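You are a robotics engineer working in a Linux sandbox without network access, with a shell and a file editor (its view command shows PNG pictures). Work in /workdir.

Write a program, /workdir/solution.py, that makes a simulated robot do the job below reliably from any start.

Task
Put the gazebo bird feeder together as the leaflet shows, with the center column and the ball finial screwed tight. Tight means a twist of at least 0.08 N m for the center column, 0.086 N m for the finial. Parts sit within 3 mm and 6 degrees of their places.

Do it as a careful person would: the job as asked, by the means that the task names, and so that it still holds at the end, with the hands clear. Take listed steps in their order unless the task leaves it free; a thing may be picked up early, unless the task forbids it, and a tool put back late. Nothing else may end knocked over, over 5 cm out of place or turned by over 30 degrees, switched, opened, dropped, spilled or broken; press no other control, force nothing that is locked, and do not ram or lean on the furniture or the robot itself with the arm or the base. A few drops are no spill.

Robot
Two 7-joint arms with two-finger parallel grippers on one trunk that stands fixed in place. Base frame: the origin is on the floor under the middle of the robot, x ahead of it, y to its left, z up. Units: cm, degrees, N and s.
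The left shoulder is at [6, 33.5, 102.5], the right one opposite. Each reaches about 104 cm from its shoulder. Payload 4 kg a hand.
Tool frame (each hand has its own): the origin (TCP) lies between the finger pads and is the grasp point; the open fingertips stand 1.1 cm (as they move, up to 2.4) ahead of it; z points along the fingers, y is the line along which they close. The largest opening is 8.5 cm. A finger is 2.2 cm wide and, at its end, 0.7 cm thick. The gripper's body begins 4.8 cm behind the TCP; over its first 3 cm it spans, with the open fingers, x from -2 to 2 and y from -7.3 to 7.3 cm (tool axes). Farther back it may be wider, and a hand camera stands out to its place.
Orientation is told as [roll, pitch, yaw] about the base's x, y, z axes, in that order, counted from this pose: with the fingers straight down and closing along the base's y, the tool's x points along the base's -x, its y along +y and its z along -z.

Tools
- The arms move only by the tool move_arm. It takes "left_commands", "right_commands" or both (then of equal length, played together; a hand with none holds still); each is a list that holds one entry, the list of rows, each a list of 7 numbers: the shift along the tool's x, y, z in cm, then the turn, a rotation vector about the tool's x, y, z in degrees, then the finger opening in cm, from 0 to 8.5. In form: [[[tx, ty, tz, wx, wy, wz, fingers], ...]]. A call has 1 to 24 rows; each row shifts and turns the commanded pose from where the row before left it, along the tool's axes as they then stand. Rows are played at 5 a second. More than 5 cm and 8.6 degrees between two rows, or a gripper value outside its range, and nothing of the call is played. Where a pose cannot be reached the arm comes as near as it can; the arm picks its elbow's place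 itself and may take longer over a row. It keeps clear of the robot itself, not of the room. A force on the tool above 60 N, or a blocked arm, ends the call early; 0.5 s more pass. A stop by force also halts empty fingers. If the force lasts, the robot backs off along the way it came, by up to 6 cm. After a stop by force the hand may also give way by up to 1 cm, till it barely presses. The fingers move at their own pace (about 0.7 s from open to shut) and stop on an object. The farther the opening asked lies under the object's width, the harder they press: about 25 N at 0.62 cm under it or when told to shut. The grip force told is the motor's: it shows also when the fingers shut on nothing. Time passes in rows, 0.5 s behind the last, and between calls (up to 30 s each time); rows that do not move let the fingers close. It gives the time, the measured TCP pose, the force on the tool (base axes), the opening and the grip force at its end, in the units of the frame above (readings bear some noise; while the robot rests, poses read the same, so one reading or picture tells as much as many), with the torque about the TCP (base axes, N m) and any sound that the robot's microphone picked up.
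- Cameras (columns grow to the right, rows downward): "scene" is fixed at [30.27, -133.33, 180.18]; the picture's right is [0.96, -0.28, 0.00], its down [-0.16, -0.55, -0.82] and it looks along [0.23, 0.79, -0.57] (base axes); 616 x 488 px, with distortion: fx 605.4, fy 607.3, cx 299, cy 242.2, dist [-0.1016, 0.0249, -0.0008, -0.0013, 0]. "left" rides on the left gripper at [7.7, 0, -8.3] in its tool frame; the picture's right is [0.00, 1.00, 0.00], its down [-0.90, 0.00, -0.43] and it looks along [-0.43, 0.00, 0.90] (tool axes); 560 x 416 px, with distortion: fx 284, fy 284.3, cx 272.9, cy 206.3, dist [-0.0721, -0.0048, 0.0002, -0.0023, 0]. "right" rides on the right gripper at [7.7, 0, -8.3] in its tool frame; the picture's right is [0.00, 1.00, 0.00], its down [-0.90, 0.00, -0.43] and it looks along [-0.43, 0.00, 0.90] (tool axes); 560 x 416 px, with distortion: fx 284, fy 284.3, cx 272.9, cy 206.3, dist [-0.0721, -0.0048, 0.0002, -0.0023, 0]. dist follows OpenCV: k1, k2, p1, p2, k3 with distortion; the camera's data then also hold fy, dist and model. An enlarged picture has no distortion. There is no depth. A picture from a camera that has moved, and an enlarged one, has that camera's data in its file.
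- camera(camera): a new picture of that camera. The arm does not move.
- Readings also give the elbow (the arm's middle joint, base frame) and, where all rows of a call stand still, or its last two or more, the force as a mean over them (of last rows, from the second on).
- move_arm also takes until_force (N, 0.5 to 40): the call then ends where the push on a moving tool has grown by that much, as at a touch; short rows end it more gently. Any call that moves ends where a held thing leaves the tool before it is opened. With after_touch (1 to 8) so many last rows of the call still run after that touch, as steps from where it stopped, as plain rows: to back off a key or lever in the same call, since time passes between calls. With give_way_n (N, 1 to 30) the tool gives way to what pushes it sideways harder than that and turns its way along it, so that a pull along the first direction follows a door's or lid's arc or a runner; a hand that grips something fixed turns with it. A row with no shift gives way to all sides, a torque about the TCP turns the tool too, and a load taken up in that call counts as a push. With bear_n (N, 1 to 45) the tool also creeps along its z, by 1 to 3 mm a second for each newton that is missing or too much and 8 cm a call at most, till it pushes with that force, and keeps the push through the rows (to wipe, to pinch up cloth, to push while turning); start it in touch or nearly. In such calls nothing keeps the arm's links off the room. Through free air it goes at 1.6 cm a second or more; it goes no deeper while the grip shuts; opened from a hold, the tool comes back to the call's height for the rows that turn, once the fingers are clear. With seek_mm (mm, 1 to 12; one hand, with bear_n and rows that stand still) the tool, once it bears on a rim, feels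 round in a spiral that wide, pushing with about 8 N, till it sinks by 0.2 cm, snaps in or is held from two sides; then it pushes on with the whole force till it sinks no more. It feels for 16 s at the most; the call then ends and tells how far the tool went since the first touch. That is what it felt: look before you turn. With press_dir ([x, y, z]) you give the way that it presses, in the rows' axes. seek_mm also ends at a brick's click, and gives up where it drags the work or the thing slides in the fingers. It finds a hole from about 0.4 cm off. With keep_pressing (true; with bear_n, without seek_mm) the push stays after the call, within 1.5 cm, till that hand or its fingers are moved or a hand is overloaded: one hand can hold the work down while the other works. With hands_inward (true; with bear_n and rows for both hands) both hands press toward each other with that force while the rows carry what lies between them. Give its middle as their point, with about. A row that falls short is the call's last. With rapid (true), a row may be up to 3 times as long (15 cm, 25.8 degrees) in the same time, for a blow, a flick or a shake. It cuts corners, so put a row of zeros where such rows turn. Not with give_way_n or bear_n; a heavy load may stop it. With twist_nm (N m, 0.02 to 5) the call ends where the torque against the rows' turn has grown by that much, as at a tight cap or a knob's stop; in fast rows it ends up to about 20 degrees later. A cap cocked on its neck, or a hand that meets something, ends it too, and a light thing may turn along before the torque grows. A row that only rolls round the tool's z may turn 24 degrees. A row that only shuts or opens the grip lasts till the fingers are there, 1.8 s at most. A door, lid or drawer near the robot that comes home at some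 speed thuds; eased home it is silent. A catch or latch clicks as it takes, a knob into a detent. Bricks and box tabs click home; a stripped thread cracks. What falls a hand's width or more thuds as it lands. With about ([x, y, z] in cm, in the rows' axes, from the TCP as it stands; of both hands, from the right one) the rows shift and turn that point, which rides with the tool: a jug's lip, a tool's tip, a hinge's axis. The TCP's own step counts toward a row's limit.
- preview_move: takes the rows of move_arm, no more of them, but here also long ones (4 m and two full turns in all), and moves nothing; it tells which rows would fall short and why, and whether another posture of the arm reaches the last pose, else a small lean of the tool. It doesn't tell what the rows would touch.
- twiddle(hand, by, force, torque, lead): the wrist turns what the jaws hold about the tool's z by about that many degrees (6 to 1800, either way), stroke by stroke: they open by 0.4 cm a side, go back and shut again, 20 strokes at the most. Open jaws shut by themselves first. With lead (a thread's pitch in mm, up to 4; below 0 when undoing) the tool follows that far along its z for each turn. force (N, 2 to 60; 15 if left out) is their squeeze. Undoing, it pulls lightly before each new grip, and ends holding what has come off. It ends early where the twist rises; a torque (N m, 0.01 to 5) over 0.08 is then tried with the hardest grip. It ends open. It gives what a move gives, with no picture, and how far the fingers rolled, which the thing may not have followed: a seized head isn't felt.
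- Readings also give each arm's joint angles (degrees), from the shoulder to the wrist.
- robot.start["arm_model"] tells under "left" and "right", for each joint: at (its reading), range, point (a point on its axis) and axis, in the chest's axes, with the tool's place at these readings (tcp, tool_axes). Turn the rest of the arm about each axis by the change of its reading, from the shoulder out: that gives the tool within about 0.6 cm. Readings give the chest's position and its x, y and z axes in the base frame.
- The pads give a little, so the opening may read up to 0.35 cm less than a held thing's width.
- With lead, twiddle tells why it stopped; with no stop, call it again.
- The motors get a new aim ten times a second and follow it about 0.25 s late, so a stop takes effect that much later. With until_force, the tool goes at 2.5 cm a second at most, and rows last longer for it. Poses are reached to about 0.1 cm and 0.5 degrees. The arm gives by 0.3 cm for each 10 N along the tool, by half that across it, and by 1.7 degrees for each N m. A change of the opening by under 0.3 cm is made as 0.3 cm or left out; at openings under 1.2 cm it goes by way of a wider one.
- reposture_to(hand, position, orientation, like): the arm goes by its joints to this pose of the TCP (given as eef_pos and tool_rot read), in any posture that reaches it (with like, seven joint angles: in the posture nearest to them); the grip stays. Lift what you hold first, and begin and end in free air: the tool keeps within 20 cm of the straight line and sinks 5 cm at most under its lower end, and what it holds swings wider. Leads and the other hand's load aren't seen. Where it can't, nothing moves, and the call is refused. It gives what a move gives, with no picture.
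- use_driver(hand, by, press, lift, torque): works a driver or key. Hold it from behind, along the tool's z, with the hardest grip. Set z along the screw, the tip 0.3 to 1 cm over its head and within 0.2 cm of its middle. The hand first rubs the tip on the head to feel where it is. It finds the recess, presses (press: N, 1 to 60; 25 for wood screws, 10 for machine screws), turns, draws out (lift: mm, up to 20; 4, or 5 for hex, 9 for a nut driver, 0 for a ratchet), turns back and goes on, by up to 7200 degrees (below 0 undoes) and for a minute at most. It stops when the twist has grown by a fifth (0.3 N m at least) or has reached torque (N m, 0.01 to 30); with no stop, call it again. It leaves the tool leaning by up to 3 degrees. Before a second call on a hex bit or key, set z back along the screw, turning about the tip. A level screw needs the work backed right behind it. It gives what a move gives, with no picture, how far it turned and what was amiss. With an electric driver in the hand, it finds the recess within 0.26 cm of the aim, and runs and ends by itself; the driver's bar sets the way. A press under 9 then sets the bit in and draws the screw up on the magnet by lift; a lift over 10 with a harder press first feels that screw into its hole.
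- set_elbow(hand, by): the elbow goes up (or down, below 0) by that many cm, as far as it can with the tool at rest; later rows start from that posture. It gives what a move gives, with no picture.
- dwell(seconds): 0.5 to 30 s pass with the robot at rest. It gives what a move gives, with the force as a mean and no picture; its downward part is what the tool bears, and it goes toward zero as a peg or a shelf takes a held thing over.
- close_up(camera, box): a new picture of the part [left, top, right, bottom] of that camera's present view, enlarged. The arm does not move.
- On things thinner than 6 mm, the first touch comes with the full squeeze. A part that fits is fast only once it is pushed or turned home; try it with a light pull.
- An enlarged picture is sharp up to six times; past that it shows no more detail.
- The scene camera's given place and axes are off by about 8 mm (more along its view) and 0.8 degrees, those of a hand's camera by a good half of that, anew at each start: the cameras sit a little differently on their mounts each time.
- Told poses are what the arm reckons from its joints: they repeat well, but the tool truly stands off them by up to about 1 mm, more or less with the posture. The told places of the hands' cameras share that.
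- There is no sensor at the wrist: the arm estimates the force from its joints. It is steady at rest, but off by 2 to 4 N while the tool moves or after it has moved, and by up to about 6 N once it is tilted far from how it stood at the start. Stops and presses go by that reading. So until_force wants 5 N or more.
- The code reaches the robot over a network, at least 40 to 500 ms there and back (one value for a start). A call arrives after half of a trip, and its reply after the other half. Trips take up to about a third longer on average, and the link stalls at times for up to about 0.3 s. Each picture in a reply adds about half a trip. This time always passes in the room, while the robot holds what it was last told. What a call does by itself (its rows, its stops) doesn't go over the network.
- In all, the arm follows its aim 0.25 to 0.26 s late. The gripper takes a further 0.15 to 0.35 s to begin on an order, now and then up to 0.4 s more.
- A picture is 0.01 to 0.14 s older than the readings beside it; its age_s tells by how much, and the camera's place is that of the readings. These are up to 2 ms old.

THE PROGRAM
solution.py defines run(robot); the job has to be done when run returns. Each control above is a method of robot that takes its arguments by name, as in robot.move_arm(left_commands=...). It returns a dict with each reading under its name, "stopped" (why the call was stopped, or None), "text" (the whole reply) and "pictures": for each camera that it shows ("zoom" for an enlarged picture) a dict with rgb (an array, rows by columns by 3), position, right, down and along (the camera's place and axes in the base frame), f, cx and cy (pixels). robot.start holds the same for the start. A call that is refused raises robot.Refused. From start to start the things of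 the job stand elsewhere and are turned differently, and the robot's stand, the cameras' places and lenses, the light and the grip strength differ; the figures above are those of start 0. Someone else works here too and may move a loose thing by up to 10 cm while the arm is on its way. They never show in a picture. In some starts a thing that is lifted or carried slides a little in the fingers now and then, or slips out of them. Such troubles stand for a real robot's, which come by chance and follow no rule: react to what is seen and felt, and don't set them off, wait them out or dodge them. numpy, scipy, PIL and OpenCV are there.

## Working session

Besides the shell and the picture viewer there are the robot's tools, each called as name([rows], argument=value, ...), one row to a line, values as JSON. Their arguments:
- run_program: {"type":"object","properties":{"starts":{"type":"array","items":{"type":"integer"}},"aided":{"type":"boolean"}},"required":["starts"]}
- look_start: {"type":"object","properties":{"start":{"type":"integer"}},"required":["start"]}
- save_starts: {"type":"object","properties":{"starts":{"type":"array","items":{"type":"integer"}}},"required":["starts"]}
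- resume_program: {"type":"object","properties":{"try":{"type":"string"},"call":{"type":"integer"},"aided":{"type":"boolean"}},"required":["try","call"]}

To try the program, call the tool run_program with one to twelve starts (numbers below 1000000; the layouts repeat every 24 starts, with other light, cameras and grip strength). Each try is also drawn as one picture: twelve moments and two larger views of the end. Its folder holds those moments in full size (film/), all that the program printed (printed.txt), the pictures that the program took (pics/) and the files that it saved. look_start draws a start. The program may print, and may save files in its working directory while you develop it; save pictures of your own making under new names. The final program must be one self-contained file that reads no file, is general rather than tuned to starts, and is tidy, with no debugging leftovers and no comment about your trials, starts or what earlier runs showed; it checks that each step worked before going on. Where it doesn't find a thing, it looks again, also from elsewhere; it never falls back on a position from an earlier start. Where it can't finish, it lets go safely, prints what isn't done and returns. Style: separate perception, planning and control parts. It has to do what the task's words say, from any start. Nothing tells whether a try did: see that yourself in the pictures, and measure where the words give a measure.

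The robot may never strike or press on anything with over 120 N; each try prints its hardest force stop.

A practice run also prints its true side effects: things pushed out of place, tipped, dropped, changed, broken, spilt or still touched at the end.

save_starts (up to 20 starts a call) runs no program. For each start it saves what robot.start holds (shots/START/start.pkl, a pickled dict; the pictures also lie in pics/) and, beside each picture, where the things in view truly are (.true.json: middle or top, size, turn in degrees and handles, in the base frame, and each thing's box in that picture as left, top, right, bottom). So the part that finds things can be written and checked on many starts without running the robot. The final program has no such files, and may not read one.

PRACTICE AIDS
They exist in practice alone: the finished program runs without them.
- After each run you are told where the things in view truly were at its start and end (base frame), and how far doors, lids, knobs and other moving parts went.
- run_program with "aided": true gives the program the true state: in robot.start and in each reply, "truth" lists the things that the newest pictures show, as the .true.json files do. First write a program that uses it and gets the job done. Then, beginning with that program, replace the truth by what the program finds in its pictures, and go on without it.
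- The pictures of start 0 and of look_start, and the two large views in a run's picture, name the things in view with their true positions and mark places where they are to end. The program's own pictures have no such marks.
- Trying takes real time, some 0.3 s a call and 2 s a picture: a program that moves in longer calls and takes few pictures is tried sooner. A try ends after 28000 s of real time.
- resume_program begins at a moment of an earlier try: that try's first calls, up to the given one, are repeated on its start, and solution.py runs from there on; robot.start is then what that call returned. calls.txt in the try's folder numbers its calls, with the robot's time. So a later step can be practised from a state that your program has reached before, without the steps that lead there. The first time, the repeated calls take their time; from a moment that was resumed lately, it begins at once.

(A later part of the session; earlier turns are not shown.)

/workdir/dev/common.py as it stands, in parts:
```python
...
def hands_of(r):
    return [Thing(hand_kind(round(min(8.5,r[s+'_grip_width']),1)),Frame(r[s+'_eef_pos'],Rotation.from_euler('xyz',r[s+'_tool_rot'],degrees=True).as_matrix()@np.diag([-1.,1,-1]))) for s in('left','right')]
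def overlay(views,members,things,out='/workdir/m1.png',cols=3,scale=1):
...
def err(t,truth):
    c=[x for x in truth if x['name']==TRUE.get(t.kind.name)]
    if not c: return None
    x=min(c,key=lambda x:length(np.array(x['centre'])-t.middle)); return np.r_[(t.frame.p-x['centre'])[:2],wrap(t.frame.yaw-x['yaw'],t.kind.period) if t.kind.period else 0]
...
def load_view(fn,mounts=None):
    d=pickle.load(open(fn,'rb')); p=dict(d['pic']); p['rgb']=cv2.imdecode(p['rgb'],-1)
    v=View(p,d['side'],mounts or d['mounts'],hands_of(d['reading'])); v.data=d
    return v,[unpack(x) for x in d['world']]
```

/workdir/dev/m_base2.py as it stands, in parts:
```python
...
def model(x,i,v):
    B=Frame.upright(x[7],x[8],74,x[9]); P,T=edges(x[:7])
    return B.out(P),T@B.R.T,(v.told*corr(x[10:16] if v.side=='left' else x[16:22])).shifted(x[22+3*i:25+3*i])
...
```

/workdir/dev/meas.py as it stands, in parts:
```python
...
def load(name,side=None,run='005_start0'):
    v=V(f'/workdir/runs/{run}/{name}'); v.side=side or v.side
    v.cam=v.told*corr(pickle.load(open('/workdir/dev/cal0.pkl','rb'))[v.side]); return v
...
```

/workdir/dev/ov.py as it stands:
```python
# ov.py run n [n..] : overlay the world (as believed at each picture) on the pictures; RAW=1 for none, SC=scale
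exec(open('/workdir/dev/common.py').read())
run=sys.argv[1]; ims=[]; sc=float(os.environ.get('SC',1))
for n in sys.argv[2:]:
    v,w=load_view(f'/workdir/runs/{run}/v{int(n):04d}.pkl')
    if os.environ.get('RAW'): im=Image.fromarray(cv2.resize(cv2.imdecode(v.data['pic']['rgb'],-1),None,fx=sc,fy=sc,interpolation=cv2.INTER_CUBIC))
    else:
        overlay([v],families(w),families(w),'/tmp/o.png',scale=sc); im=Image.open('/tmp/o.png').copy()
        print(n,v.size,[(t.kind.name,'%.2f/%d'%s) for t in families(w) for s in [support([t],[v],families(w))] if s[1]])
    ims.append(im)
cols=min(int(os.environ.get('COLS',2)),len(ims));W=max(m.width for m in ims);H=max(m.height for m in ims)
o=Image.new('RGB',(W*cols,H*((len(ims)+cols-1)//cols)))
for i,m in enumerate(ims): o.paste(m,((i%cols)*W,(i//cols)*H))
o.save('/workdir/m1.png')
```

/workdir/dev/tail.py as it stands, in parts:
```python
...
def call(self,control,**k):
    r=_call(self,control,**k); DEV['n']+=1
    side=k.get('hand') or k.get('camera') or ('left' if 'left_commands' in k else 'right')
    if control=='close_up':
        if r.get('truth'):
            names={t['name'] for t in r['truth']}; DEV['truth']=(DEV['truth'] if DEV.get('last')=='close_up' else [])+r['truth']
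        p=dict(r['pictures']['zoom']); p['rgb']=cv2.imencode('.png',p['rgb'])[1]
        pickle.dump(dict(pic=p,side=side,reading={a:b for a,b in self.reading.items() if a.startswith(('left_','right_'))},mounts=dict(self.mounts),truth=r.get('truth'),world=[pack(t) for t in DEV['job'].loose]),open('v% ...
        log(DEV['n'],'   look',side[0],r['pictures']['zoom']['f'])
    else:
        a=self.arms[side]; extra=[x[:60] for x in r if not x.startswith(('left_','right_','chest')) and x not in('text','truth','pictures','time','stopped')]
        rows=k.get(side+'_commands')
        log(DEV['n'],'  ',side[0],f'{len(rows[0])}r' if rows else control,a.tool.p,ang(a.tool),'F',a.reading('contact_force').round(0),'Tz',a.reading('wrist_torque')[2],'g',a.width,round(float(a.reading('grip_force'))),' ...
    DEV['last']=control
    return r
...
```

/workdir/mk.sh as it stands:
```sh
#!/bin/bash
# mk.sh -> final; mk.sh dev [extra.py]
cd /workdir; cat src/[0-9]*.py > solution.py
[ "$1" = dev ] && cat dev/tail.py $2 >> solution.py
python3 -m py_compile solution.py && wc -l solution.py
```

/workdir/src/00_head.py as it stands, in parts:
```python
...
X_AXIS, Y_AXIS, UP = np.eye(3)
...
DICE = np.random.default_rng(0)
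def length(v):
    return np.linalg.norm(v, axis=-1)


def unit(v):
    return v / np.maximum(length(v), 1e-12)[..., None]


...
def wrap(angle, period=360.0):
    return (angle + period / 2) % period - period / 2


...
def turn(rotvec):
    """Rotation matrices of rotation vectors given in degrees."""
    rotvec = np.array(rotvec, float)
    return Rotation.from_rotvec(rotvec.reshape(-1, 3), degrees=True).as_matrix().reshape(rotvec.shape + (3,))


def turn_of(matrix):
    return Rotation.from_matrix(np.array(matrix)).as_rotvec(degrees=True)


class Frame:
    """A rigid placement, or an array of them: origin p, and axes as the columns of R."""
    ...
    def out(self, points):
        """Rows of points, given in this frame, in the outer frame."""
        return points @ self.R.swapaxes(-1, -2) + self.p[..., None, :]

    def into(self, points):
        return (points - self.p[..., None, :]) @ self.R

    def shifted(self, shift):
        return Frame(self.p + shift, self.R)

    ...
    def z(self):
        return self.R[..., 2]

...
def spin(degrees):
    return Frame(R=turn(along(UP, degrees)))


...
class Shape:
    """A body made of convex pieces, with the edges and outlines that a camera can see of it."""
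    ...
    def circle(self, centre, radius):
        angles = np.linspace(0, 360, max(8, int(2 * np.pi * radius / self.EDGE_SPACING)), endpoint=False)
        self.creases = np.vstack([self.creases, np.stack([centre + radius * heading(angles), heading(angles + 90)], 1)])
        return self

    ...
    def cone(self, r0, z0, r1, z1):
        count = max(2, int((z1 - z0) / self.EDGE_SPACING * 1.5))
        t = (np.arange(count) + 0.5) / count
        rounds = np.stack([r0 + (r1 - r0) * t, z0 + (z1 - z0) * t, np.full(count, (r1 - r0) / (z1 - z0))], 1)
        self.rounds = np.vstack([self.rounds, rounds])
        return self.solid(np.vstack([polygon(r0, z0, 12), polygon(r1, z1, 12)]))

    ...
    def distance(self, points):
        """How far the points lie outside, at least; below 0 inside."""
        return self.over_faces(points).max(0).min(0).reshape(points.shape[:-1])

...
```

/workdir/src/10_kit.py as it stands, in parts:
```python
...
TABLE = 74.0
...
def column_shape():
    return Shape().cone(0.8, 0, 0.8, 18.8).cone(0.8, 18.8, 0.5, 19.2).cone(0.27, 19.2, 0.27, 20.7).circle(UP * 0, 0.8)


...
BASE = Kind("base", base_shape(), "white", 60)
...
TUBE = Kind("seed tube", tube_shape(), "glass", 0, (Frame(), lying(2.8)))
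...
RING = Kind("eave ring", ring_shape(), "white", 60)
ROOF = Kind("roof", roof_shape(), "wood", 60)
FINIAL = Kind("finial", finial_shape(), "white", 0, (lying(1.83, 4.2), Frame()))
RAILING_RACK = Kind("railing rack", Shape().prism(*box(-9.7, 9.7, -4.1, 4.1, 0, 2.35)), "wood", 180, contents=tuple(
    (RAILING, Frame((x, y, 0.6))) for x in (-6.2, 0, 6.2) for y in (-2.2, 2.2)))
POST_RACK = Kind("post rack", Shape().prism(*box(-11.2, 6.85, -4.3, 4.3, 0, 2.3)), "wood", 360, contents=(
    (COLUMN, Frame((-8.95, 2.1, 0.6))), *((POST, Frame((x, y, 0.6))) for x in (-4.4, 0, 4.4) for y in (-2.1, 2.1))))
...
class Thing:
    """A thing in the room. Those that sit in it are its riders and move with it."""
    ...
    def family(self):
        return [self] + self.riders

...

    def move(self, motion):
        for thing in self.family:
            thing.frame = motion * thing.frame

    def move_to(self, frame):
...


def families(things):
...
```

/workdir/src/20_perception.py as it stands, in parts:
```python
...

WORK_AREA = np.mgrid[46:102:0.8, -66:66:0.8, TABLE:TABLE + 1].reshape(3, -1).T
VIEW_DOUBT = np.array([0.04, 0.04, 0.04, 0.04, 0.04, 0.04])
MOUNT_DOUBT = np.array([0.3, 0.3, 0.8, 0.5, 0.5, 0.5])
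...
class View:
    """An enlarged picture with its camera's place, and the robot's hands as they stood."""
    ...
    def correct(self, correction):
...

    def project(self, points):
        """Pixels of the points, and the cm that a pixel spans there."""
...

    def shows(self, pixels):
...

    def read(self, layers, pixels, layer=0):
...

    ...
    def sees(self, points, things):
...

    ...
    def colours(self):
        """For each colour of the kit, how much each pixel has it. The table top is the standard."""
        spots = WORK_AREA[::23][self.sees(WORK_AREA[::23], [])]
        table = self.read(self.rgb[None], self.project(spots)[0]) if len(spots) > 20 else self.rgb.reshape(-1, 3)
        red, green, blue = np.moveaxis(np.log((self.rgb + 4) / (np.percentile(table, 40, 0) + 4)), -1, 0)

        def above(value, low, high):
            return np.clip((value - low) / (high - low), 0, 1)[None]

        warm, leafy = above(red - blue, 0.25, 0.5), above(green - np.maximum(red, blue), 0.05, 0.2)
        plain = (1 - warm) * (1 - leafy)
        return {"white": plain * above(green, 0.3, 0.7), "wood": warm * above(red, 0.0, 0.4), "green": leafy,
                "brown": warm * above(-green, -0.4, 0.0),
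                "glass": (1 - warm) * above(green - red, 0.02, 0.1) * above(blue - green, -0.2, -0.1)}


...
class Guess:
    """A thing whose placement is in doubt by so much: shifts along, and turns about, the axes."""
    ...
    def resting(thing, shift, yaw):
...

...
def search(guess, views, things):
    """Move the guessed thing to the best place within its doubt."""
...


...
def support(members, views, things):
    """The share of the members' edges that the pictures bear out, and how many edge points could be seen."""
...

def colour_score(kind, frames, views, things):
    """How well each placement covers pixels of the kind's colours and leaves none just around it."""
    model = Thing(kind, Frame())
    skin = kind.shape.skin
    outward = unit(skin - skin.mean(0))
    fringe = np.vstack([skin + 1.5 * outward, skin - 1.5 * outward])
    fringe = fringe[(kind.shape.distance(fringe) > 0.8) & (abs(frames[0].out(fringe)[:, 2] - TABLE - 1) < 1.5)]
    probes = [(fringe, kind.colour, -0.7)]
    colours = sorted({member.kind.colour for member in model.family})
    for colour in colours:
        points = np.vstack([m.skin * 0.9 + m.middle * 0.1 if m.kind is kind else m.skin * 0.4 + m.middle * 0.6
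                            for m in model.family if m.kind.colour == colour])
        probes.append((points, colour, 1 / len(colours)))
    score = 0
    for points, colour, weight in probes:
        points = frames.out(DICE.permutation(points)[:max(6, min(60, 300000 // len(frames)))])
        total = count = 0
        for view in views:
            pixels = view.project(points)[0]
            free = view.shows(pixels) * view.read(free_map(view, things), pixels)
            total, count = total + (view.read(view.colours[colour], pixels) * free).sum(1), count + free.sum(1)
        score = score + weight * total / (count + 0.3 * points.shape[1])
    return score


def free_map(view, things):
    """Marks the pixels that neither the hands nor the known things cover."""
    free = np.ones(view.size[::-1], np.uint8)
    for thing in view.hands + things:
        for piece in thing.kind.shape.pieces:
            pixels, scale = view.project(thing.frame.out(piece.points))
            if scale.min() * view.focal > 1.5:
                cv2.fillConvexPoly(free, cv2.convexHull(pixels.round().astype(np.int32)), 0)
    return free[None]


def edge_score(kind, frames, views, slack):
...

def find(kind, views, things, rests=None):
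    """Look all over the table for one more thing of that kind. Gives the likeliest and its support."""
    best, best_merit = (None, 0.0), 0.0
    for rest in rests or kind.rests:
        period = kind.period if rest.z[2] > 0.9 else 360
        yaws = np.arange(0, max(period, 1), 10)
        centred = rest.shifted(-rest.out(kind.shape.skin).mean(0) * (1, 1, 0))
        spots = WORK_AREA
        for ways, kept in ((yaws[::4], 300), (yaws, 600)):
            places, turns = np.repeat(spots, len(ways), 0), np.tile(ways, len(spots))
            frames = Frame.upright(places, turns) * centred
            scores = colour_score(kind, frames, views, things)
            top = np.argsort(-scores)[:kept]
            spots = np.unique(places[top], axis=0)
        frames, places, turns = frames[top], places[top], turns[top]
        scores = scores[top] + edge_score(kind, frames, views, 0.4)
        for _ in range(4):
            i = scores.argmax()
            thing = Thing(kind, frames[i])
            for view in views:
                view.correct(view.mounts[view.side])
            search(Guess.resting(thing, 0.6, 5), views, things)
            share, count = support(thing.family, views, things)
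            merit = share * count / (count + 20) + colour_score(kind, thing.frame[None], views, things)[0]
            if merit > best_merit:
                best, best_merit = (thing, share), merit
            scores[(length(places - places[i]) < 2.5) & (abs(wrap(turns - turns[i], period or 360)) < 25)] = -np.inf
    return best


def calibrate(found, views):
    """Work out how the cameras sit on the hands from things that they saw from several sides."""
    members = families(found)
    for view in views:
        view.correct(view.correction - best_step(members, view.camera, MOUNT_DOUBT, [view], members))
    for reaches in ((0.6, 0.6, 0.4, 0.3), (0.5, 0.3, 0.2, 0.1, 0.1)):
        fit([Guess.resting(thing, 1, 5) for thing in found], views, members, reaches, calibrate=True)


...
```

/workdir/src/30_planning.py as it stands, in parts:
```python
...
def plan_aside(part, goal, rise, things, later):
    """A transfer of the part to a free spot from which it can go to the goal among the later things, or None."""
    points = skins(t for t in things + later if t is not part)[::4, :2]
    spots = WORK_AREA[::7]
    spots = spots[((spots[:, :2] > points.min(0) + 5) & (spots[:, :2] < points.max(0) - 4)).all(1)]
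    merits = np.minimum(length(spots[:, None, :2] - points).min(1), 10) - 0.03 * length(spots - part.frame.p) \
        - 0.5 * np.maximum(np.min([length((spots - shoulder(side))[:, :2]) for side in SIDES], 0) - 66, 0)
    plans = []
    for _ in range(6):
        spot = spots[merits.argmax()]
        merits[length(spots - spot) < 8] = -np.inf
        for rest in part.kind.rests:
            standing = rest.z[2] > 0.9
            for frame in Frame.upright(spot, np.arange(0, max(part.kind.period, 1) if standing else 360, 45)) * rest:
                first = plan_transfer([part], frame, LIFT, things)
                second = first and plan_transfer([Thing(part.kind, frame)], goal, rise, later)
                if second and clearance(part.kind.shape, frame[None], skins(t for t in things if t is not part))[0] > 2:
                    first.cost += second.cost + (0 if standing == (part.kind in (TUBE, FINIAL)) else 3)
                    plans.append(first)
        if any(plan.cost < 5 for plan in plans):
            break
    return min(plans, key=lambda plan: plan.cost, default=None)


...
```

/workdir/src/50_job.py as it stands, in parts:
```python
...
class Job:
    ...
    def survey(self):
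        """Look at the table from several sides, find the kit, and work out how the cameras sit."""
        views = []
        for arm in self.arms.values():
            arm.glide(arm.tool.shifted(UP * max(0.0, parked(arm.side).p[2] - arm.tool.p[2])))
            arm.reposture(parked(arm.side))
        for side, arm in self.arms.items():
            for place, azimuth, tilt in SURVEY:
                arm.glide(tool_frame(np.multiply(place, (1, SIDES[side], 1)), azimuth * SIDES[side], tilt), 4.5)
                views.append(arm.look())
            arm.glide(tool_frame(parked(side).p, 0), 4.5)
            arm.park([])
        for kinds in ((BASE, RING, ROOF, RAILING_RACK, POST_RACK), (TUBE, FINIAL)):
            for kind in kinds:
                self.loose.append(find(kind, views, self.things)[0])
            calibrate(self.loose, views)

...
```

View /workdir/m1.png

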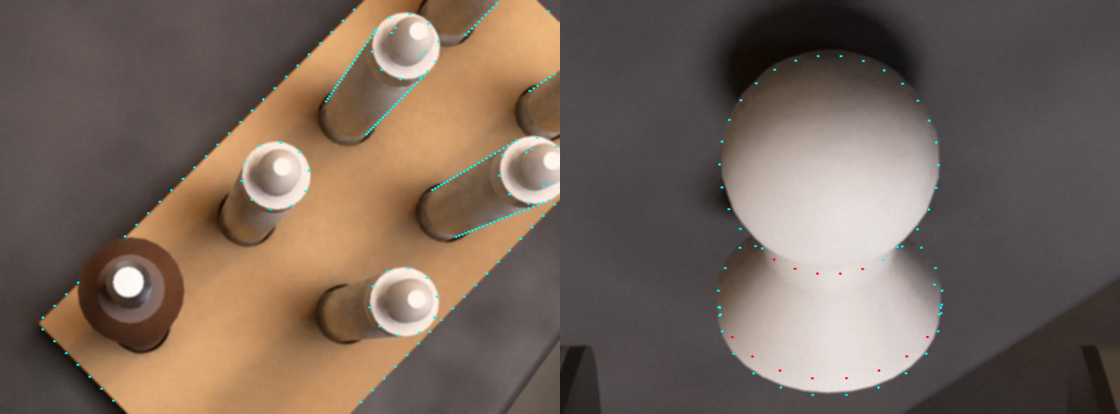

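```bash
cd /workdir && sed -i "s|    if os.environ.get('RAW'): im=|    if not w: w=[unpack(x) for x in pickle.load(open(sorted(glob.glob(f'/workdir/runs/{run}/s*.pkl'))[0],'rb'))['world']]; v,_=load_view(f'/workdir/runs/{run}/v{int(n):04d}.pkl',pickle.load(open(sorted(glob.glob(f'/workdir/runs/{run}/s*.pkl'))[0],'rb'))['mounts'])\n    if os.environ.get('RAW'): im=|" dev/ov.py && python3 dev/ov.py 013_start3 51 6 8 10 | cut -c1-600
```

```text
51 [560 414] [('roof', '1.00/4'), ('post rack', '0.22/73'), ('center column', '0.50/2'), ('post', '0.31/26'), ('post', '0.00/10'), ('post', '0.09/55'), ('post', '0.00/19'), ('post', '1.00/1')]
6 [560 414] [('base', '0.82/506'), ('roof', '0.80/321'), ('railing rack', '0.79/47'), ('post rack', '0.07/135'), ('center column', '0.95/42'), ('post', '0.18/60'), ('post', '0.07/28'), ('post', '0.10/10'), ('post', '0.20/10'), ('post', '0.60/10'), ('post', '0.10/10'), ('finial', '0.48/73')]
8 [560 414] [('base', '0.82/554'), ('eave ring', '0.88/156'), ('roof', '0.68/322'), ('railing rack', '0.95/105'), ('railing', '0.25/4'), ('railing', '0.67/6'), ('railing', '0.59/39'), ('railing', '0.70/40'), ('railing', '0.70/43'), ('railing', '0.67/43'), ('post rack', '0.07/123'), ('center column', '0.81/110'), ('post', '0.07/60'), ('post', '0.55/60'), ('post', '0.10/10'), ('post', '0.00/10'), ('post', '0.40/10'), ('post', '0.00/10'), ('seed tube', '0.67/157'), ('finial', '0.73/15')]
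10 [560 414] [('base', '0.84/501'), ('roof', '0.63/274'), ('railing rack', '0.74/34'), ('railing', '0.75/8'), ('post rack', '0.11/135'), ('post', '0.50/20'), ('post', '0.12/41'), ('post', '0.02/62'), ('post', '0.10/63'), ('post', '0.67/63'), ('post', '0.00/63'), ('finial', '0.66/65')]
```

View /workdir/m1.png

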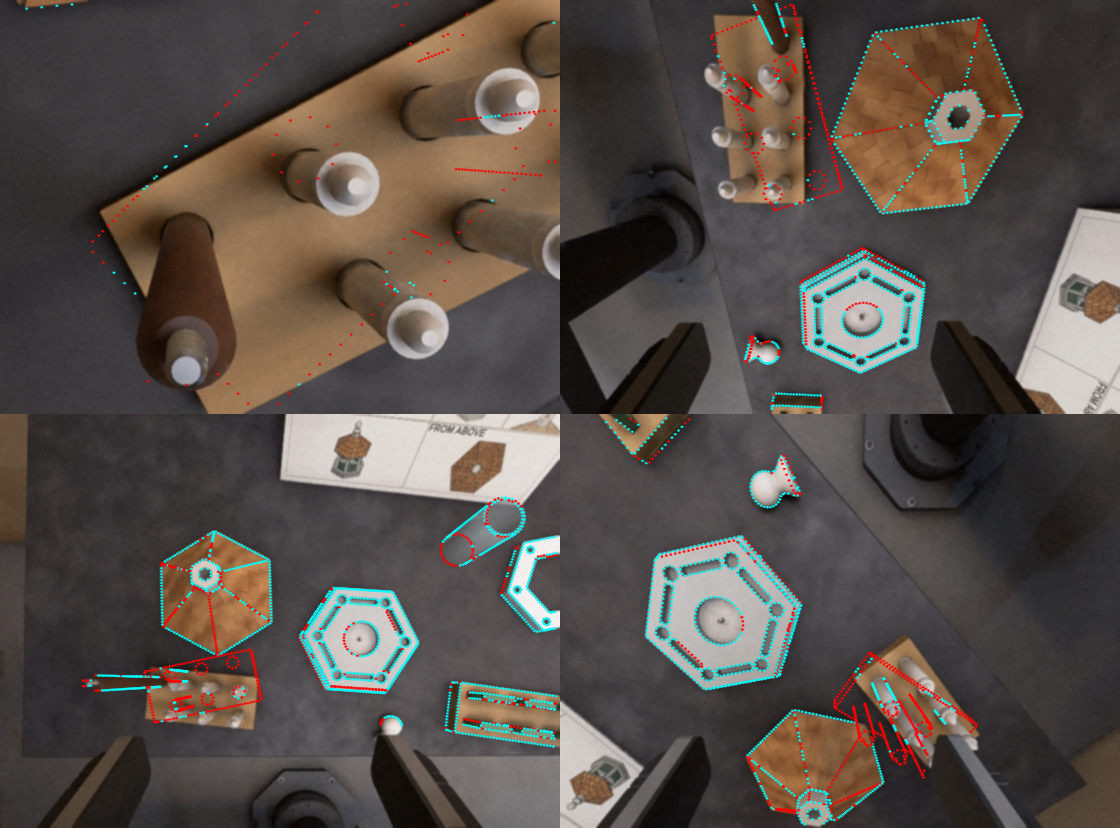

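```bash
cd /workdir && cat dev/t_find.py && python3 - <<'EOF'
import re
p='src/10_kit.py'; s=open(p).read()
s=s.replace("""    return Shape().cone(0.8, 0, 0.8, 18.8).cone(0.8, 18.8, 0.5, 19.2).cone(0.27, 19.2, 0.27, 20.7).circle(UP * 0, 0.8)
""","""    shape = Shape().cone(0.8, 0, 0.8, 18.8).cone(0.8, 18.8, 0.5, 19.2).cone(0.27, 19.2, 0.27, 20.7)
    return shape.circle(UP * 0, 0.8).circle(UP * 18.8, 0.8).circle(UP * 20.7, 0.25)
""")
s=s.replace("max(8, int(2 * np.pi * radius / self.EDGE_SPACING))","max(14, int(2 * np.pi * radius / self.EDGE_SPACING))")
open(p,'w').write(s)
EOF
cat > dev/t_find2.py <<'EOF'
exec(open('/workdir/dev/common.py').read())
def survey_views(run):
    mounts={s:np.zeros(6) for s in('left','right')}
    return [load_view(f,mounts)[0] for f in sorted(glob.glob(f'/workdir/runs/{run}/v*.pkl'))[:6]]
run=sys.argv[1]
views=survey_views(run); loose=[]
for kind in (BASE,RING,ROOF,RAILING_RACK):
    t,s=find(kind,views,families(loose)); loose.append(t); print(kind.name,t.frame.p,s)
for cal in (0,1):
  if cal: calibrate(loose,views); print(views[0].mounts)
  for i in range(4):
    t0=time.time(); t,s=find(POST_RACK,views,families(loose)); print(t.frame.p,t.frame.yaw,s,time.time()-t0)
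ims=[np.hstack([v.rgb,np.dstack([v.colours[c][0] for c in('wood','white','brown')])*255]) for v in views[:3]]
Image.fromarray(np.vstack(ims).astype(np.uint8)).save('m1.png')
EOF
python3 dev/t_find2.py 013_start3
```

```text
exec(open('/workdir/dev/common.py').read())
for fn in sys.argv[1:]:
    d=pickle.load(open(f'/workdir/runs/{fn}/survey.pkl','rb')); mounts={'left':np.zeros(6),'right':np.zeros(6)}
    pics=[p for p in d['pics'] if p['side']!='scene' and p['f']<400]
    truth=[t for p in pics for t in p['truth']]
    views=[View(p,p['side'],mounts,hands_of(p['reading'])) for p in pics]
    found=[]
    for kinds in ((BASE,RING,ROOF,RAILING_RACK,POST_RACK),(TUBE,FINIAL)):
        for k in kinds:
            t0=time.time(); t,s=find(k,views,families(found),k.rests[:1]); found.append(t)
            print(k.name,t.frame.p,t.frame.yaw.round(1),round(s,2),err(t.family[-1],truth),round(time.time()-t0,1))
        t0=time.time()
        fit([Guess.resting(t,1,5) for t in found],views,families(found),(1,.7,.5,.3,.2,.1,.1),True)
        print(mounts,round(time.time()-t0,1))
    for t in found: print('  ',t.kind.name,t.frame.p,t.frame.yaw.round(1),np.array(support(t.family,views,families(found))),err(t.family[-1],truth))
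    overlay(views,families(found),families(found))
base [68.14  0.26 73.94] 0.6020772476468679
eave ring [ 77.86 -33.55  73.99] 0.7827027027027027
roof [76.51 24.72 74.02] 0.3408723747980614
railing rack [ 55.44 -25.    73.94] 0.6810466760961811
[58.05 24.78 73.99] -95.94003587985347 0.575098814229249 2.307122230529785
[57.93 24.76 73.98] -96.91371422315126 0.49901768172888017 2.278656482696533
[58.05 24.77 74.01] -96.03758824524473 0.575098814229249 2.408987283706665
[58.05 24.77 74.02] -95.97359658377052 0.5763157894736842 2.4344465732574463
{'left': array([ 0.28, -0.15,  1.58, -0.08, -0.15,  0.27]), 'right': array([ 0.05,  0.07, -0.15,  0.07,  0.31,  0.14])}
[59.26 24.3  74.  ] -89.37490657185596 0.29419272495213783 2.501232385635376
[58.25 24.54 74.01] -95.96476569335913 0.7823899371069183 2.507873058319092
[60.98 24.57 73.99] -77.84748771777379 0.2648221343873518 2.4917380809783936
[98.47 -9.15 74.03] 82.91163603316832 0.16010165184243966 2.38689923286438
```

View /workdir/m1.png

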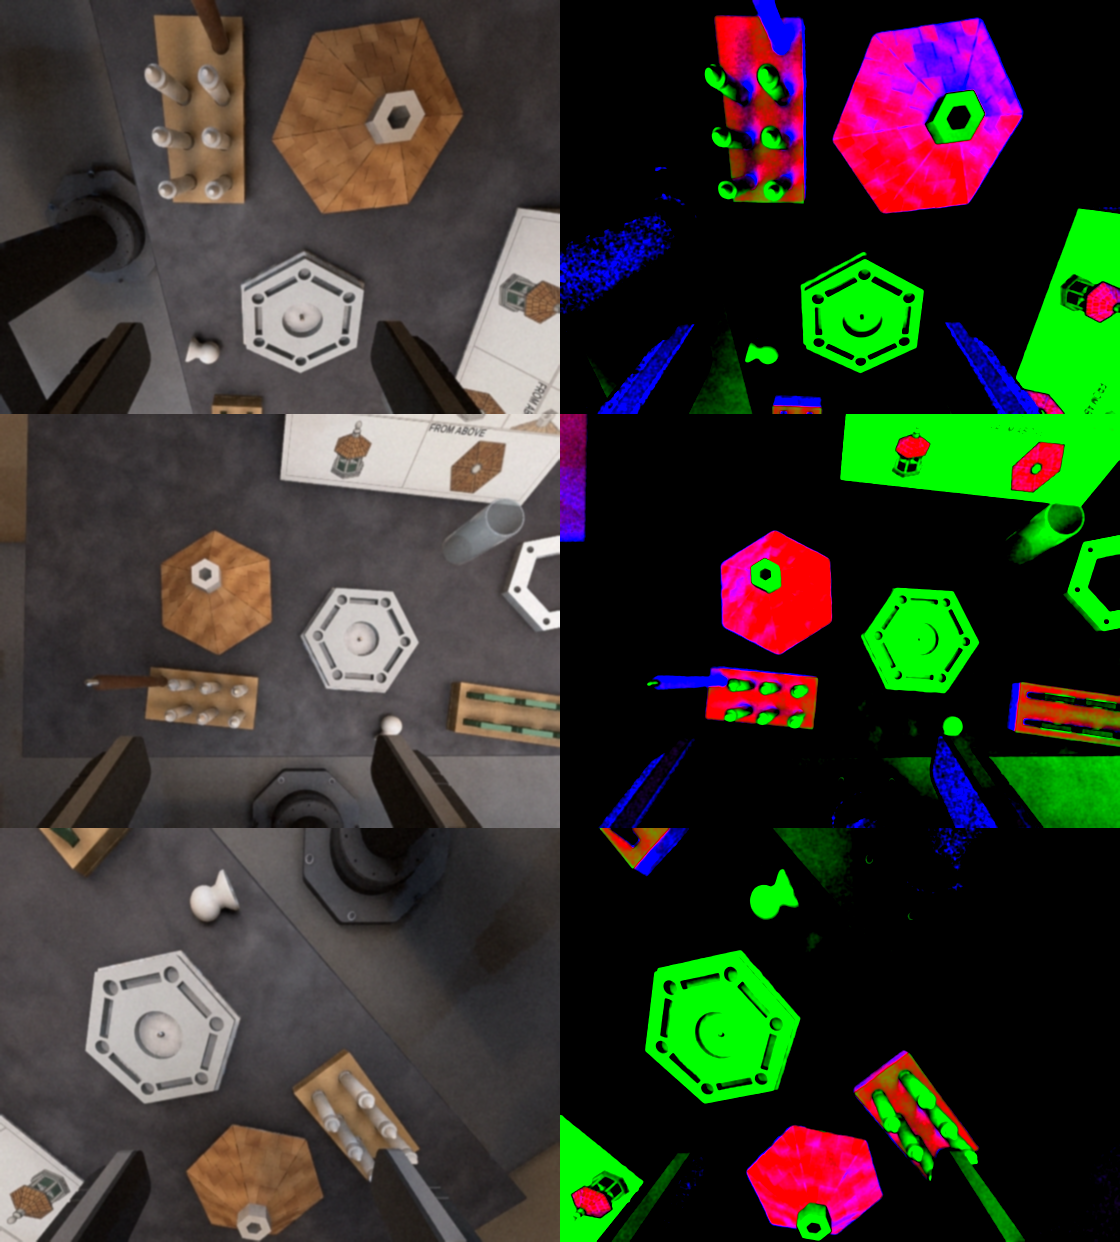

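```bash
cd /workdir && python3 - <<'EOF'
p='src/20_perception.py'; s=open(p).read()
s=s.replace("""WORK_AREA = np.mgrid[46:102:0.8, -66:66:0.8, TABLE:TABLE + 1].reshape(3, -1).T
""","""CELL = 0.5
TABLE_GRID = np.moveaxis(np.mgrid[42:108:CELL, -70:70:CELL, TABLE:TABLE + 1][..., 0], 0, -1)
WORK_AREA = TABLE_GRID[12:-12:4, 8:-8:4].reshape(-1, 3)
""")
s=s.replace("spots = WORK_AREA[::23][self.sees(WORK_AREA[::23], [])]","spots = WORK_AREA[self.sees(WORK_AREA, [])]")
a=s.index("def colour_score("); b=s.index("def free_map(")
s=s[:a]+'''def colour_scores(model, placements, views, things):
    """How well the model, placed each way and over each cell of the table, covers its colours and leaves none around."""
    masks = [free_map(view, things) for view in views]

    @functools.cache
    def layer(colour, height):
        total = count = 0
        for view, mask in zip(views, masks):
            pixels = view.project(TABLE_GRID + UP * height)[0]
            free = view.shows(pixels) * view.read(mask, pixels)
            total, count = total + view.read(view.colours[colour], pixels) * free, count + free
        return np.pad(total / (count + 0.3), 50).astype(np.float32)

    skin = model.kind.shape.skin
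    outward = unit(skin - skin.mean(0))
    fringe = np.vstack([skin + 1.5 * outward, skin - 1.5 * outward])
    heights = placements[0].out(fringe)[:, 2] - placements[0].out(skin)[:, 2].min()
    probes = [(fringe[(model.kind.shape.distance(fringe) > 0.8) & (abs(heights - 1) < 1.5)], model.kind.colour, -0.7)]
    colours = sorted({member.kind.colour for member in model.family})
    for colour in colours:
        points = np.vstack([m.skin * 0.9 + m.middle * 0.1 if m is model else m.skin * 0.4 + m.middle * 0.6
                            for m in model.family if m.kind.colour == colour])
        probes.append((model.frame.into(points), colour, 1 / len(colours)))
    scores = np.zeros((len(placements),) + TABLE_GRID.shape[:2], np.float32)
    for points, colour, weight in probes:
        for score, placed in zip(scores, placements.out(DICE.permutation(points)[:90])):
            for i, j, height in (placed / (CELL, CELL, 1) + (50, 50, 0)).round().astype(int):
                score += weight / len(placed) * layer(colour, height)[i:i + len(score), j:j + score.shape[1]]
    return scores.reshape(len(placements), -1)


'''+s[b:]
a=s.index("def find("); b=s.index("def calibrate(")
s=s[:a]+'''def find(thing, rests, views, things):
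    """Look all over the table for the thing, resting in one of these ways. Puts it there and gives its support."""
    kind, findings = thing.kind, []
    for rest in rests:
        period = kind.period if rest.z[2] > 0.9 else 360
        yaws = np.arange(0, max(period, 1), 7.5)
        placements = spin(yaws) * rest.shifted(-rest.out(kind.shape.skin).mean(0) * (1, 1, 0))
        colours = colour_scores(thing, placements, views, things)
        way, cell = top = np.unravel_index(np.argsort(-colours, None)[:1500], colours.shape)
        places, colours = TABLE_GRID.reshape(-1, 3)[cell], colours[top]
        frames = placements[way].shifted(places)
        scores = colours + edge_score(kind, frames, views, 0.4)
        for _ in range(4):
            i = scores.argmax()
            thing.move_to(frames[i])
            for view in views:
                view.correct(view.mounts[view.side])
            search(Guess.resting(thing, 0.6, 5), views, things)
            share, count = support(thing.family, views, things)
            findings.append((share * count / (count + 20) + colours[i], share, thing.frame))
            scores[(length(places - places[i]) < 2.5) & (abs(wrap(yaws[way] - yaws[way[i]], period or 360)) < 20)] = -np.inf
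    _, share, frame = max(findings, key=lambda finding: finding[0])
    thing.move_to(frame)
    return share


'''+s[b:]
open(p,'w').write(s)
p='src/30_planning.py'; s=open(p).read()
s=s.replace("    spots = WORK_AREA[::7]\n    spots = spots[((spots[:, :2] > points.min(0) + 5) & (spots[:, :2] < points.max(0) - 4)).all(1)]","    spots = WORK_AREA[((WORK_AREA[:, :2] > points.min(0) + 5) & (WORK_AREA[:, :2] < points.max(0) - 4)).all(1)]")
open(p,'w').write(s)
p='src/50_job.py'; s=open(p).read()
s=s.replace("""                self.loose.append(find(kind, views, self.things)[0])
""","""                thing = Thing(kind, Frame())
                find(thing, kind.rests, views, self.things)
                self.loose.append(thing)
""")
open(p,'w').write(s)
EOF
cat > dev/t_find.py <<'EOF'
exec(open('/workdir/dev/common.py').read())
for run in sys.argv[1:]:
    mounts={s:np.zeros(6) for s in('left','right')}
    if os.path.exists(f'/workdir/runs/{run}/survey.pkl'):
        pics=[p for p in pickle.load(open(f'/workdir/runs/{run}/survey.pkl','rb'))['pics'] if p['side']!='scene' and p['f']<400]
        views=[View(p,p['side'],mounts,hands_of(p['reading'])) for p in pics]; truth=[t for p in pics for t in p['truth']]
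    else:
        views=[load_view(f,mounts)[0] for f in sorted(glob.glob(f'/workdir/runs/{run}/v*.pkl'))[:6]]; truth=[t for v in views for t in v.data['truth'] or []]
    found=[]; first=[]; t0=time.time()
    for kinds in ((BASE,RING,ROOF,RAILING_RACK,POST_RACK),(TUBE,FINIAL)):
        for k in kinds:
            t=Thing(k,Frame()); first.append(find(t,k.rests,views,families(found))); found.append(t)
        calibrate(found,views)
    print(run,round(time.time()-t0,1),'s',np.array(first),np.array([support(t.family,views,families(found))[0] for t in found]),[None if e is None else float(abs(e[:2]).max().round(2)) for t in found for e in [err(t.family[-1],truth)]])
    overlay(views,families(found),families(found))
EOF
python3 dev/t_find.py 013_start3 013_start0 012_start0 012_start3 012_start6 012_start11 011_start9 013_start3
```

```text
013_start3 11.6 s [0.61 0.75 0.38 0.69 0.57 0.74 0.69] [0.86 0.91 0.72 0.8  0.78 0.37 0.51] [0.04, 0.06, 0.03, 0.01, 0.07, 0.04, None]
013_start0 11.4 s [0.59 0.74 0.44 0.68 0.37 0.77 0.65] [0.84 0.9  0.75 0.82 0.7  0.35 0.38] [0.02, 0.07, 0.05, 0.11, 0.12, 0.09, None]
012_start0 11.4 s [0.69 0.71 0.36 0.67 0.38 0.78 0.66] [0.84 0.91 0.74 0.81 0.68 0.08 0.28] [0.02, 0.13, 0.03, 0.11, 0.11, 0.09, None]
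012_start3 11.4 s [0.6  0.52 0.36 0.68 0.57 0.74 0.7 ] [0.86 0.9  0.74 0.8  0.8  0.18 0.42] [0.04, 0.05, 0.03, 0.01, 0.06, 0.09, None]
012_start6 12.2 s [0.73 0.91 0.61 0.65 0.64 0.64 0.74] [0.84 0.92 0.71 0.78 0.68 0.56 0.62] [0.04, 0.09, 0.1, 0.1, 0.06, 0.06, None]
012_start11 13.3 s [0.6  0.44 0.67 0.56 0.68 0.73 0.66] [0.85 0.84 0.74 0.74 0.77 0.26 0.47] [0.04, 0.1, 0.03, 0.11, 0.04, 0.13, None]
011_start9 16.9 s [0.73 0.85 0.5  0.74 0.57 0.71 0.74] [0.81 0.89 0.71 0.76 0.74 0.17 0.41] [0.08, 0.13, 0.05, 0.04, 0.01, 0.09, None]
013_start3 13.4 s [0.61 0.78 0.35 0.68 0.56 0.74 0.7 ] [0.86 0.91 0.73 0.8  0.78 0.2  0.43] [0.04, 0.05, 0.03, 0.02, 0.07, 0.08, None]
```

View /workdir/m1.png

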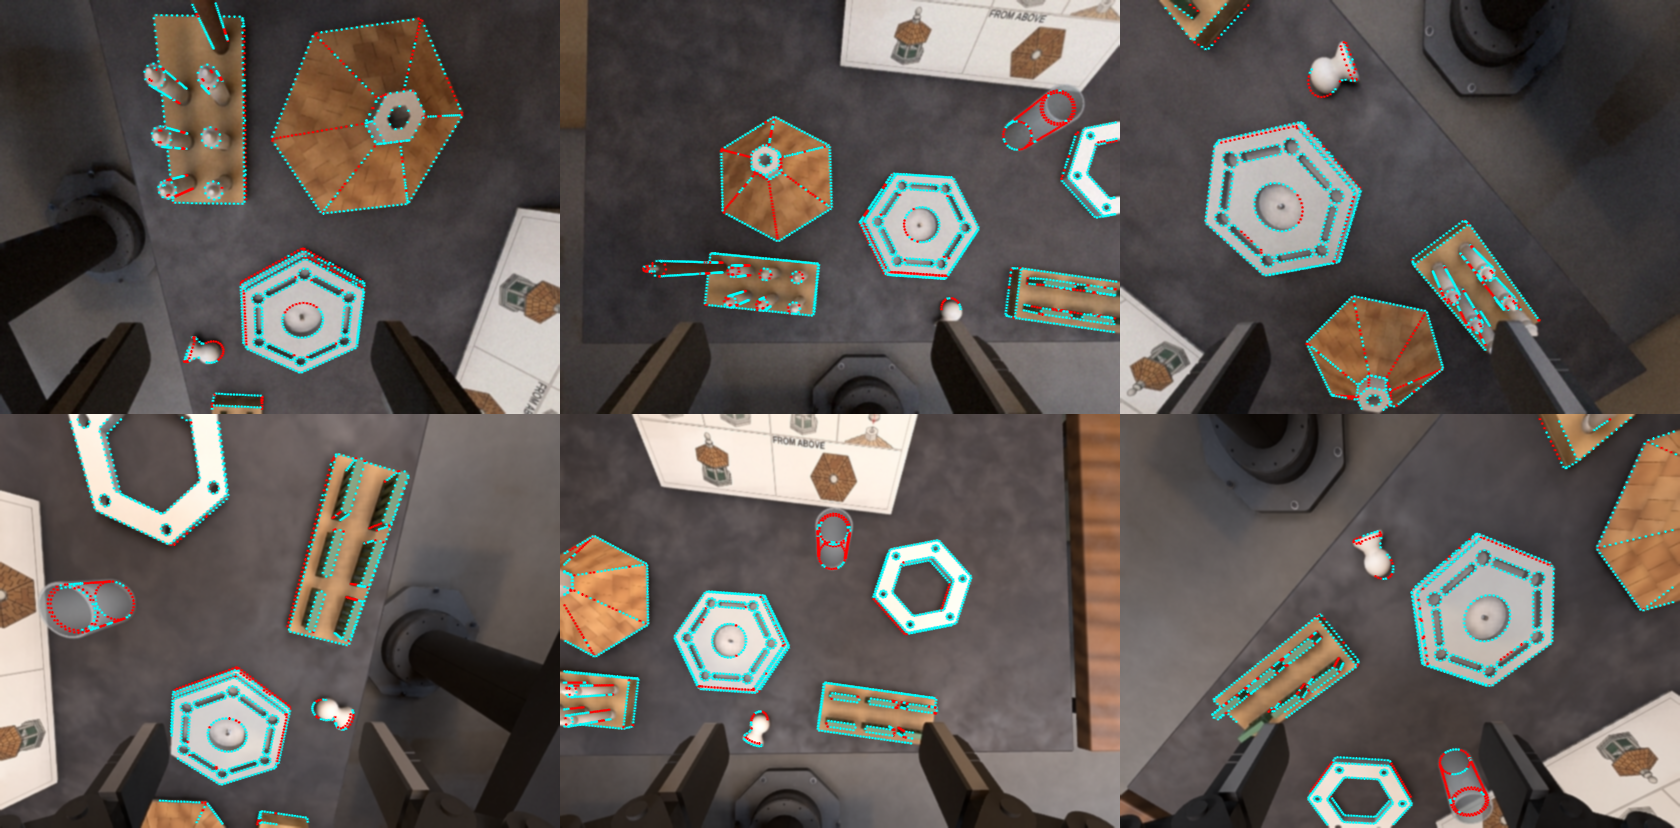

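```bash
cd /workdir && cat > /tmp/t.py <<'EOF'
exec(open('/workdir/dev/common.py').read())
run='013_start3';mounts={s:np.zeros(6) for s in('left','right')}
views=[load_view(f,mounts)[0] for f in sorted(glob.glob(f'/workdir/runs/{run}/v*.pkl'))[:6]]
found=[]
for kinds in ((BASE,RING,ROOF,RAILING_RACK,POST_RACK),(TUBE,FINIAL)):
    for k in kinds:
        t=Thing(k,Frame()); s=find(t,k.rests,views,families(found)); found.append(t); print(k.name,t.frame.p,t.frame.z,s,support(t.family,views,families(found)))
    calibrate(found,views); print(mounts)
    for t in found: print('  ',t.kind.name,t.frame.p,t.frame.z,np.linalg.det(t.frame.R),support(t.family,views,families(found)))
EOF
python3 /tmp/t.py
```

```text
base [68.19  0.23 73.94] [-0. -0.  1.] 0.605716141604417 (np.float64(0.47657774886141835), 3074)
eave ring [ 77.86 -33.54  73.95] [0. 0. 1.] 0.75 (np.float64(0.29179978700745474), 939)
roof [76.63 24.98 74.  ] [-0. -0.  1.] 0.38349514563106796 (np.float64(0.25364667747163694), 1234)
railing rack [ 55.44 -25.    73.95] [-0.  0.  1.] 0.685997171145686 (np.float64(0.48623853211009177), 1417)
post rack [58.05 24.77 74.  ] [-0. -0.  1.] 0.5741595253790376 (np.float64(0.5169491525423728), 1534)
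{'left': array([ 0.26, -0.14,  1.59, -0.06, -0.14,  0.24]), 'right': array([ 0.05,  0.06, -0.13,  0.06,  0.32,  0.11])}
   base [68.14  0.21 73.91] [-0. -0.  1.] 0.9999998681610848 (np.float64(0.8577473958333334), 3072)
   eave ring [ 77.83 -33.66  73.95] [0. 0. 1.] 1.0000003758258855 (np.float64(0.9046052631578947), 912)
   roof [76.42 24.5  74.  ] [-0. -0.  1.] 0.9999994084579368 (np.float64(0.7241935483870968), 1240)
   railing rack [ 55.39 -25.06  73.96] [-0.  0.  1.] 0.9999995209328093 (np.float64(0.8010316875460575), 1357)
   post rack [58.23 24.53 74.03] [-0. -0.  1.] 1.0000000748964986 (np.float64(0.7800125707102451), 1591)
seed tube [ 84.07 -17.57  73.95] [-0.  0.  1.] 0.7431972789115646 (np.float64(0.7257240204429302), 587)
finial [50.85 -3.69 75.82] [ 0.92 -0.37 -0.07] 0.6934523809523809 (np.float64(0.6856287425149701), 334)
{'left': array([ 0.26, -0.14,  1.59, -0.06, -0.14,  0.26]), 'right': array([ 0.05,  0.06, -0.13,  0.06,  0.32,  0.13])}
   base [68.14  0.21 73.91] [-0.  0.  1.] 0.9997425517272589 (np.float64(0.8583984375), 3072)
   eave ring [ 77.82 -33.66  73.94] [0. 0. 1.] 1.0007342572514644 (np.float64(0.9054945054945055), 910)
   roof [76.43 24.5  74.01] [-0. -0.  1.] 0.9988453850903433 (np.float64(0.725), 1240)
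   railing rack [ 55.38 -25.06  73.96] [-0.  0.  1.] 0.9990648191069637 (np.float64(0.8014760147601476), 1355)
   post rack [58.23 24.53 74.04] [-0. -0.  1.] 1.0001462835544985 (np.float64(0.7790332705586943), 1593)
   seed tube [ 83.96 -17.61  73.95] [-0.    0.    0.99] 0.7386124508932471 (np.float64(0.37216828478964403), 618)
   finial [50.82 -3.72 75.8 ] [ 0.95 -0.34 -0.07] 1.1863633890592895 (np.float64(0.50920245398773), 326)
```

```bash
cd /workdir && python3 - <<'EOF'
p='src/10_kit.py'; s=open(p).read()
s=s.replace("""    def move(self, motion):
        for thing in self.family:
""","""    def move(self, motion):
        motion = Frame(motion.p, turn(turn_of(motion.R)))  # keeps rounding errors from building up
        for thing in self.family:
""")
open(p,'w').write(s)
p='dev/tail.py'; s=open(p).read()
s=s.replace("and x not in('text','truth','pictures','time','stopped')]","and x not in('text','truth','pictures','time','stopped') and 'joints allow' not in x]; extra=[(x,str(r.get(x))[:80]) for x in extra]")
open(p,'w').write(s)
EOF
python3 dev/t_find.py 013_start3 012_start0; ./mk.sh dev
```

```text
013_start3 12.7 s [0.61 0.75 0.38 0.69 0.57 0.74 0.69] [0.86 0.91 0.73 0.8  0.78 0.75 0.7 ] [0.04, 0.06, 0.02, 0.02, 0.07, 0.07, None]
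012_start0 11.8 s [0.58 0.6  0.39 0.64 0.39 0.77 0.65] [0.84 0.91 0.74 0.81 0.68 0.78 0.64] [0.02, 0.11, 0.02, 0.11, 0.1, 0.06, None]
1522 solution.py
```

run_program(starts=[0,3], aided=true)

```text
start 0: the program ran to its end; ended at 299 s after 138 calls; force stops 0; side effects: none; picture: runs/014_start0/film.png
truly, at the start (base frame, cm): feeder base middle [74.7, -1.3, 75.3], turned 176.0 degrees; gazebo post middle [54.4, 23.5, 80.0], turned -98.0 degrees; gazebo post middle [53.8, 19.1, 80.0], turned -98.0 degrees; gazebo post middle [53.2, 14.7, 80.0], turned -98.0 degrees; shingle roof middle [73.4, 36.1, 78.7], turned -88.0 degrees; gazebo post middle [58.6, 22.9, 80.0], turned -98.0 degrees; gazebo post middle [58.0, 18.5, 80.0], turned -98.0 degrees; gazebo post middle [57.4, 14.2, 80.0], turned -98.0 degrees; eave ring middle [76.8, -27.2, 74.7], turned 37.0 degrees; seed tube middle [74.1, 13.5, 78.8], turned 118.0 degrees; gazebo railing middle [55.1, -10.7, 77.3], turned -86.0 degrees; gazebo railing middle [55.5, -16.9, 77.3], turned -86.0 degrees; gazebo railing middle [55.9, -23.1, 77.3], turned -86.0 degrees; gazebo railing middle [59.5, -10.4, 77.3], turned -86.0 degrees; gazebo railing middle [59.9, -16.6, 77.3], turned -86.0 degrees; gazebo railing middle [60.3, -22.8, 77.3], turned -86.0 degrees
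truly, at the end (base frame, cm): feeder base middle [70.5, -2.5, 75.3], turned 125.0 degrees; gazebo post middle [54.4, 23.5, 80.0], turned -98.0 degrees; gazebo post middle [53.8, 19.1, 80.0], turned -98.0 degrees; gazebo post middle [53.2, 14.7, 80.0], turned -98.0 degrees; shingle roof middle [73.4, 36.1, 78.7], turned -88.0 degrees; gazebo post middle [58.6, 22.9, 80.0], turned -98.0 degrees; gazebo post middle [58.0, 18.5, 80.0], turned -98.0 degrees; gazebo post middle [57.3, 14.1, 80.0], turned -98.0 degrees; eave ring middle [76.8, -27.2, 74.7], turned 37.0 degrees; seed tube middle [74.1, 13.5, 78.8], turned 118.0 degrees; gazebo railing middle [55.1, -10.7, 77.3], turned -86.0 degrees; gazebo railing middle [55.5, -16.9, 77.3], turned -86.0 degrees; gazebo railing middle [55.9, -23.1, 77.3], turned -86.0 degrees; gazebo railing middle [59.5, -10.4, 77.3], turned -86.0 degrees; gazebo railing middle [59.9, -16.6, 77.3], turned -86.0 degrees; gazebo railing middle [60.3, -22.8, 77.3], turned -86.0 degrees
y", line 1171, in play
    reply = self.rig.call("move_arm", **{f"{self.side}_commands": [chunk.tolist()]}, **stops)
  File "solution.py", line 1470, in call
    r=_call(self,control,**k); DEV['n']+=1
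  File "solution.py", line 1116, in call
    raise Mishap(f"{control} was refused: {refusal}") from refusal
<run_path>.Mishap: move_arm was refused: row 1 steps farther than a row can; nothing moved

start 3: the program ran to its end; ended at 138 s after 43 calls; force stops 0; side effects: feeder deck is still touched; picture: runs/014_start3/film.png
truly, at the start (base frame, cm): feeder base middle [68.1, 0.2, 75.3], turned -94.0 degrees; gazebo post middle [56.6, 29.1, 80.0], turned -96.0 degrees; gazebo post middle [56.1, 24.8, 80.0], turned -96.0 degrees; gazebo post middle [55.7, 20.4, 80.0], turned -96.0 degrees; shingle roof middle [76.4, 24.5, 78.7], turned 2.0 degrees; gazebo post middle [60.8, 28.7, 80.0], turned -96.0 degrees; gazebo post middle [60.3, 24.3, 80.0], turned -96.0 degrees; gazebo post middle [59.9, 20.0, 80.0], turned -96.0 degrees; eave ring middle [77.8, -33.6, 74.7], turned 161.0 degrees; seed tube middle [84.0, -17.6, 78.8], turned -40.0 degrees; gazebo railing middle [54.1, -18.6, 77.3], turned -98.0 degrees; gazebo railing middle [53.2, -24.7, 77.3], turned -98.0 degrees; gazebo railing middle [52.2, -30.8, 77.3], turned -98.0 degrees; gazebo railing middle [58.4, -19.2, 77.3], turned -98.0 degrees; gazebo railing middle [57.5, -25.3, 77.3], turned -98.0 degrees; gazebo railing middle [56.6, -31.5, 77.3], turned -98.0 degrees
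truly, at the end (base frame, cm): feeder base middle [69.5, -6.5, 75.3], turned -94.0 degrees; gazebo post middle [56.6, 29.1, 80.0], turned -96.0 degrees; gazebo post middle [56.1, 24.8, 80.0], turned -96.0 degrees; gazebo post middle [55.7, 20.4, 80.0], turned -96.0 degrees; shingle roof middle [76.4, 24.5, 78.7], turned 2.0 degrees; gazebo post middle [60.8, 28.7, 80.0], turned -96.0 degrees; gazebo post middle [60.3, 24.3, 80.0], turned -96.0 degrees; gazebo post middle [59.9, 20.0, 80.0], turned -96.0 degrees; eave ring middle [77.8, -33.6, 74.7], turned 161.0 degrees; seed tube middle [84.0, -17.6, 78.8], turned -40.0 degrees; gazebo railing middle [54.1, -18.6, 77.3], turned -98.0 degrees; gazebo railing middle [53.2, -24.7, 77.3], turned -98.0 degrees; gazebo railing middle [52.2, -30.8, 77.3], turned -98.0 degrees; gazebo railing middle [58.4, -19.2, 77.3], turned -98.0 degrees; gazebo railing middle [57.5, -25.3, 77.3], turned -98.0 degrees; gazebo railing middle [56.6, -31.5, 77.3], turned -98.0 degrees
lf.prepare()
    ~~~~~~~~~~~~^^
  File "solution.py", line 1502, in g
    return f(self,*a,**k)
  File "solution.py", line 1435, in prepare
    arm = self.take(slide)
  File "solution.py", line 1502, in g
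    return f(self,*a,**k)
  File "solution.py", line 1320, in take
    raise Mishap(f"the fingers did not close on the {part.kind.name}")
<run_path>.Mishap: the fingers did not close on the base
```

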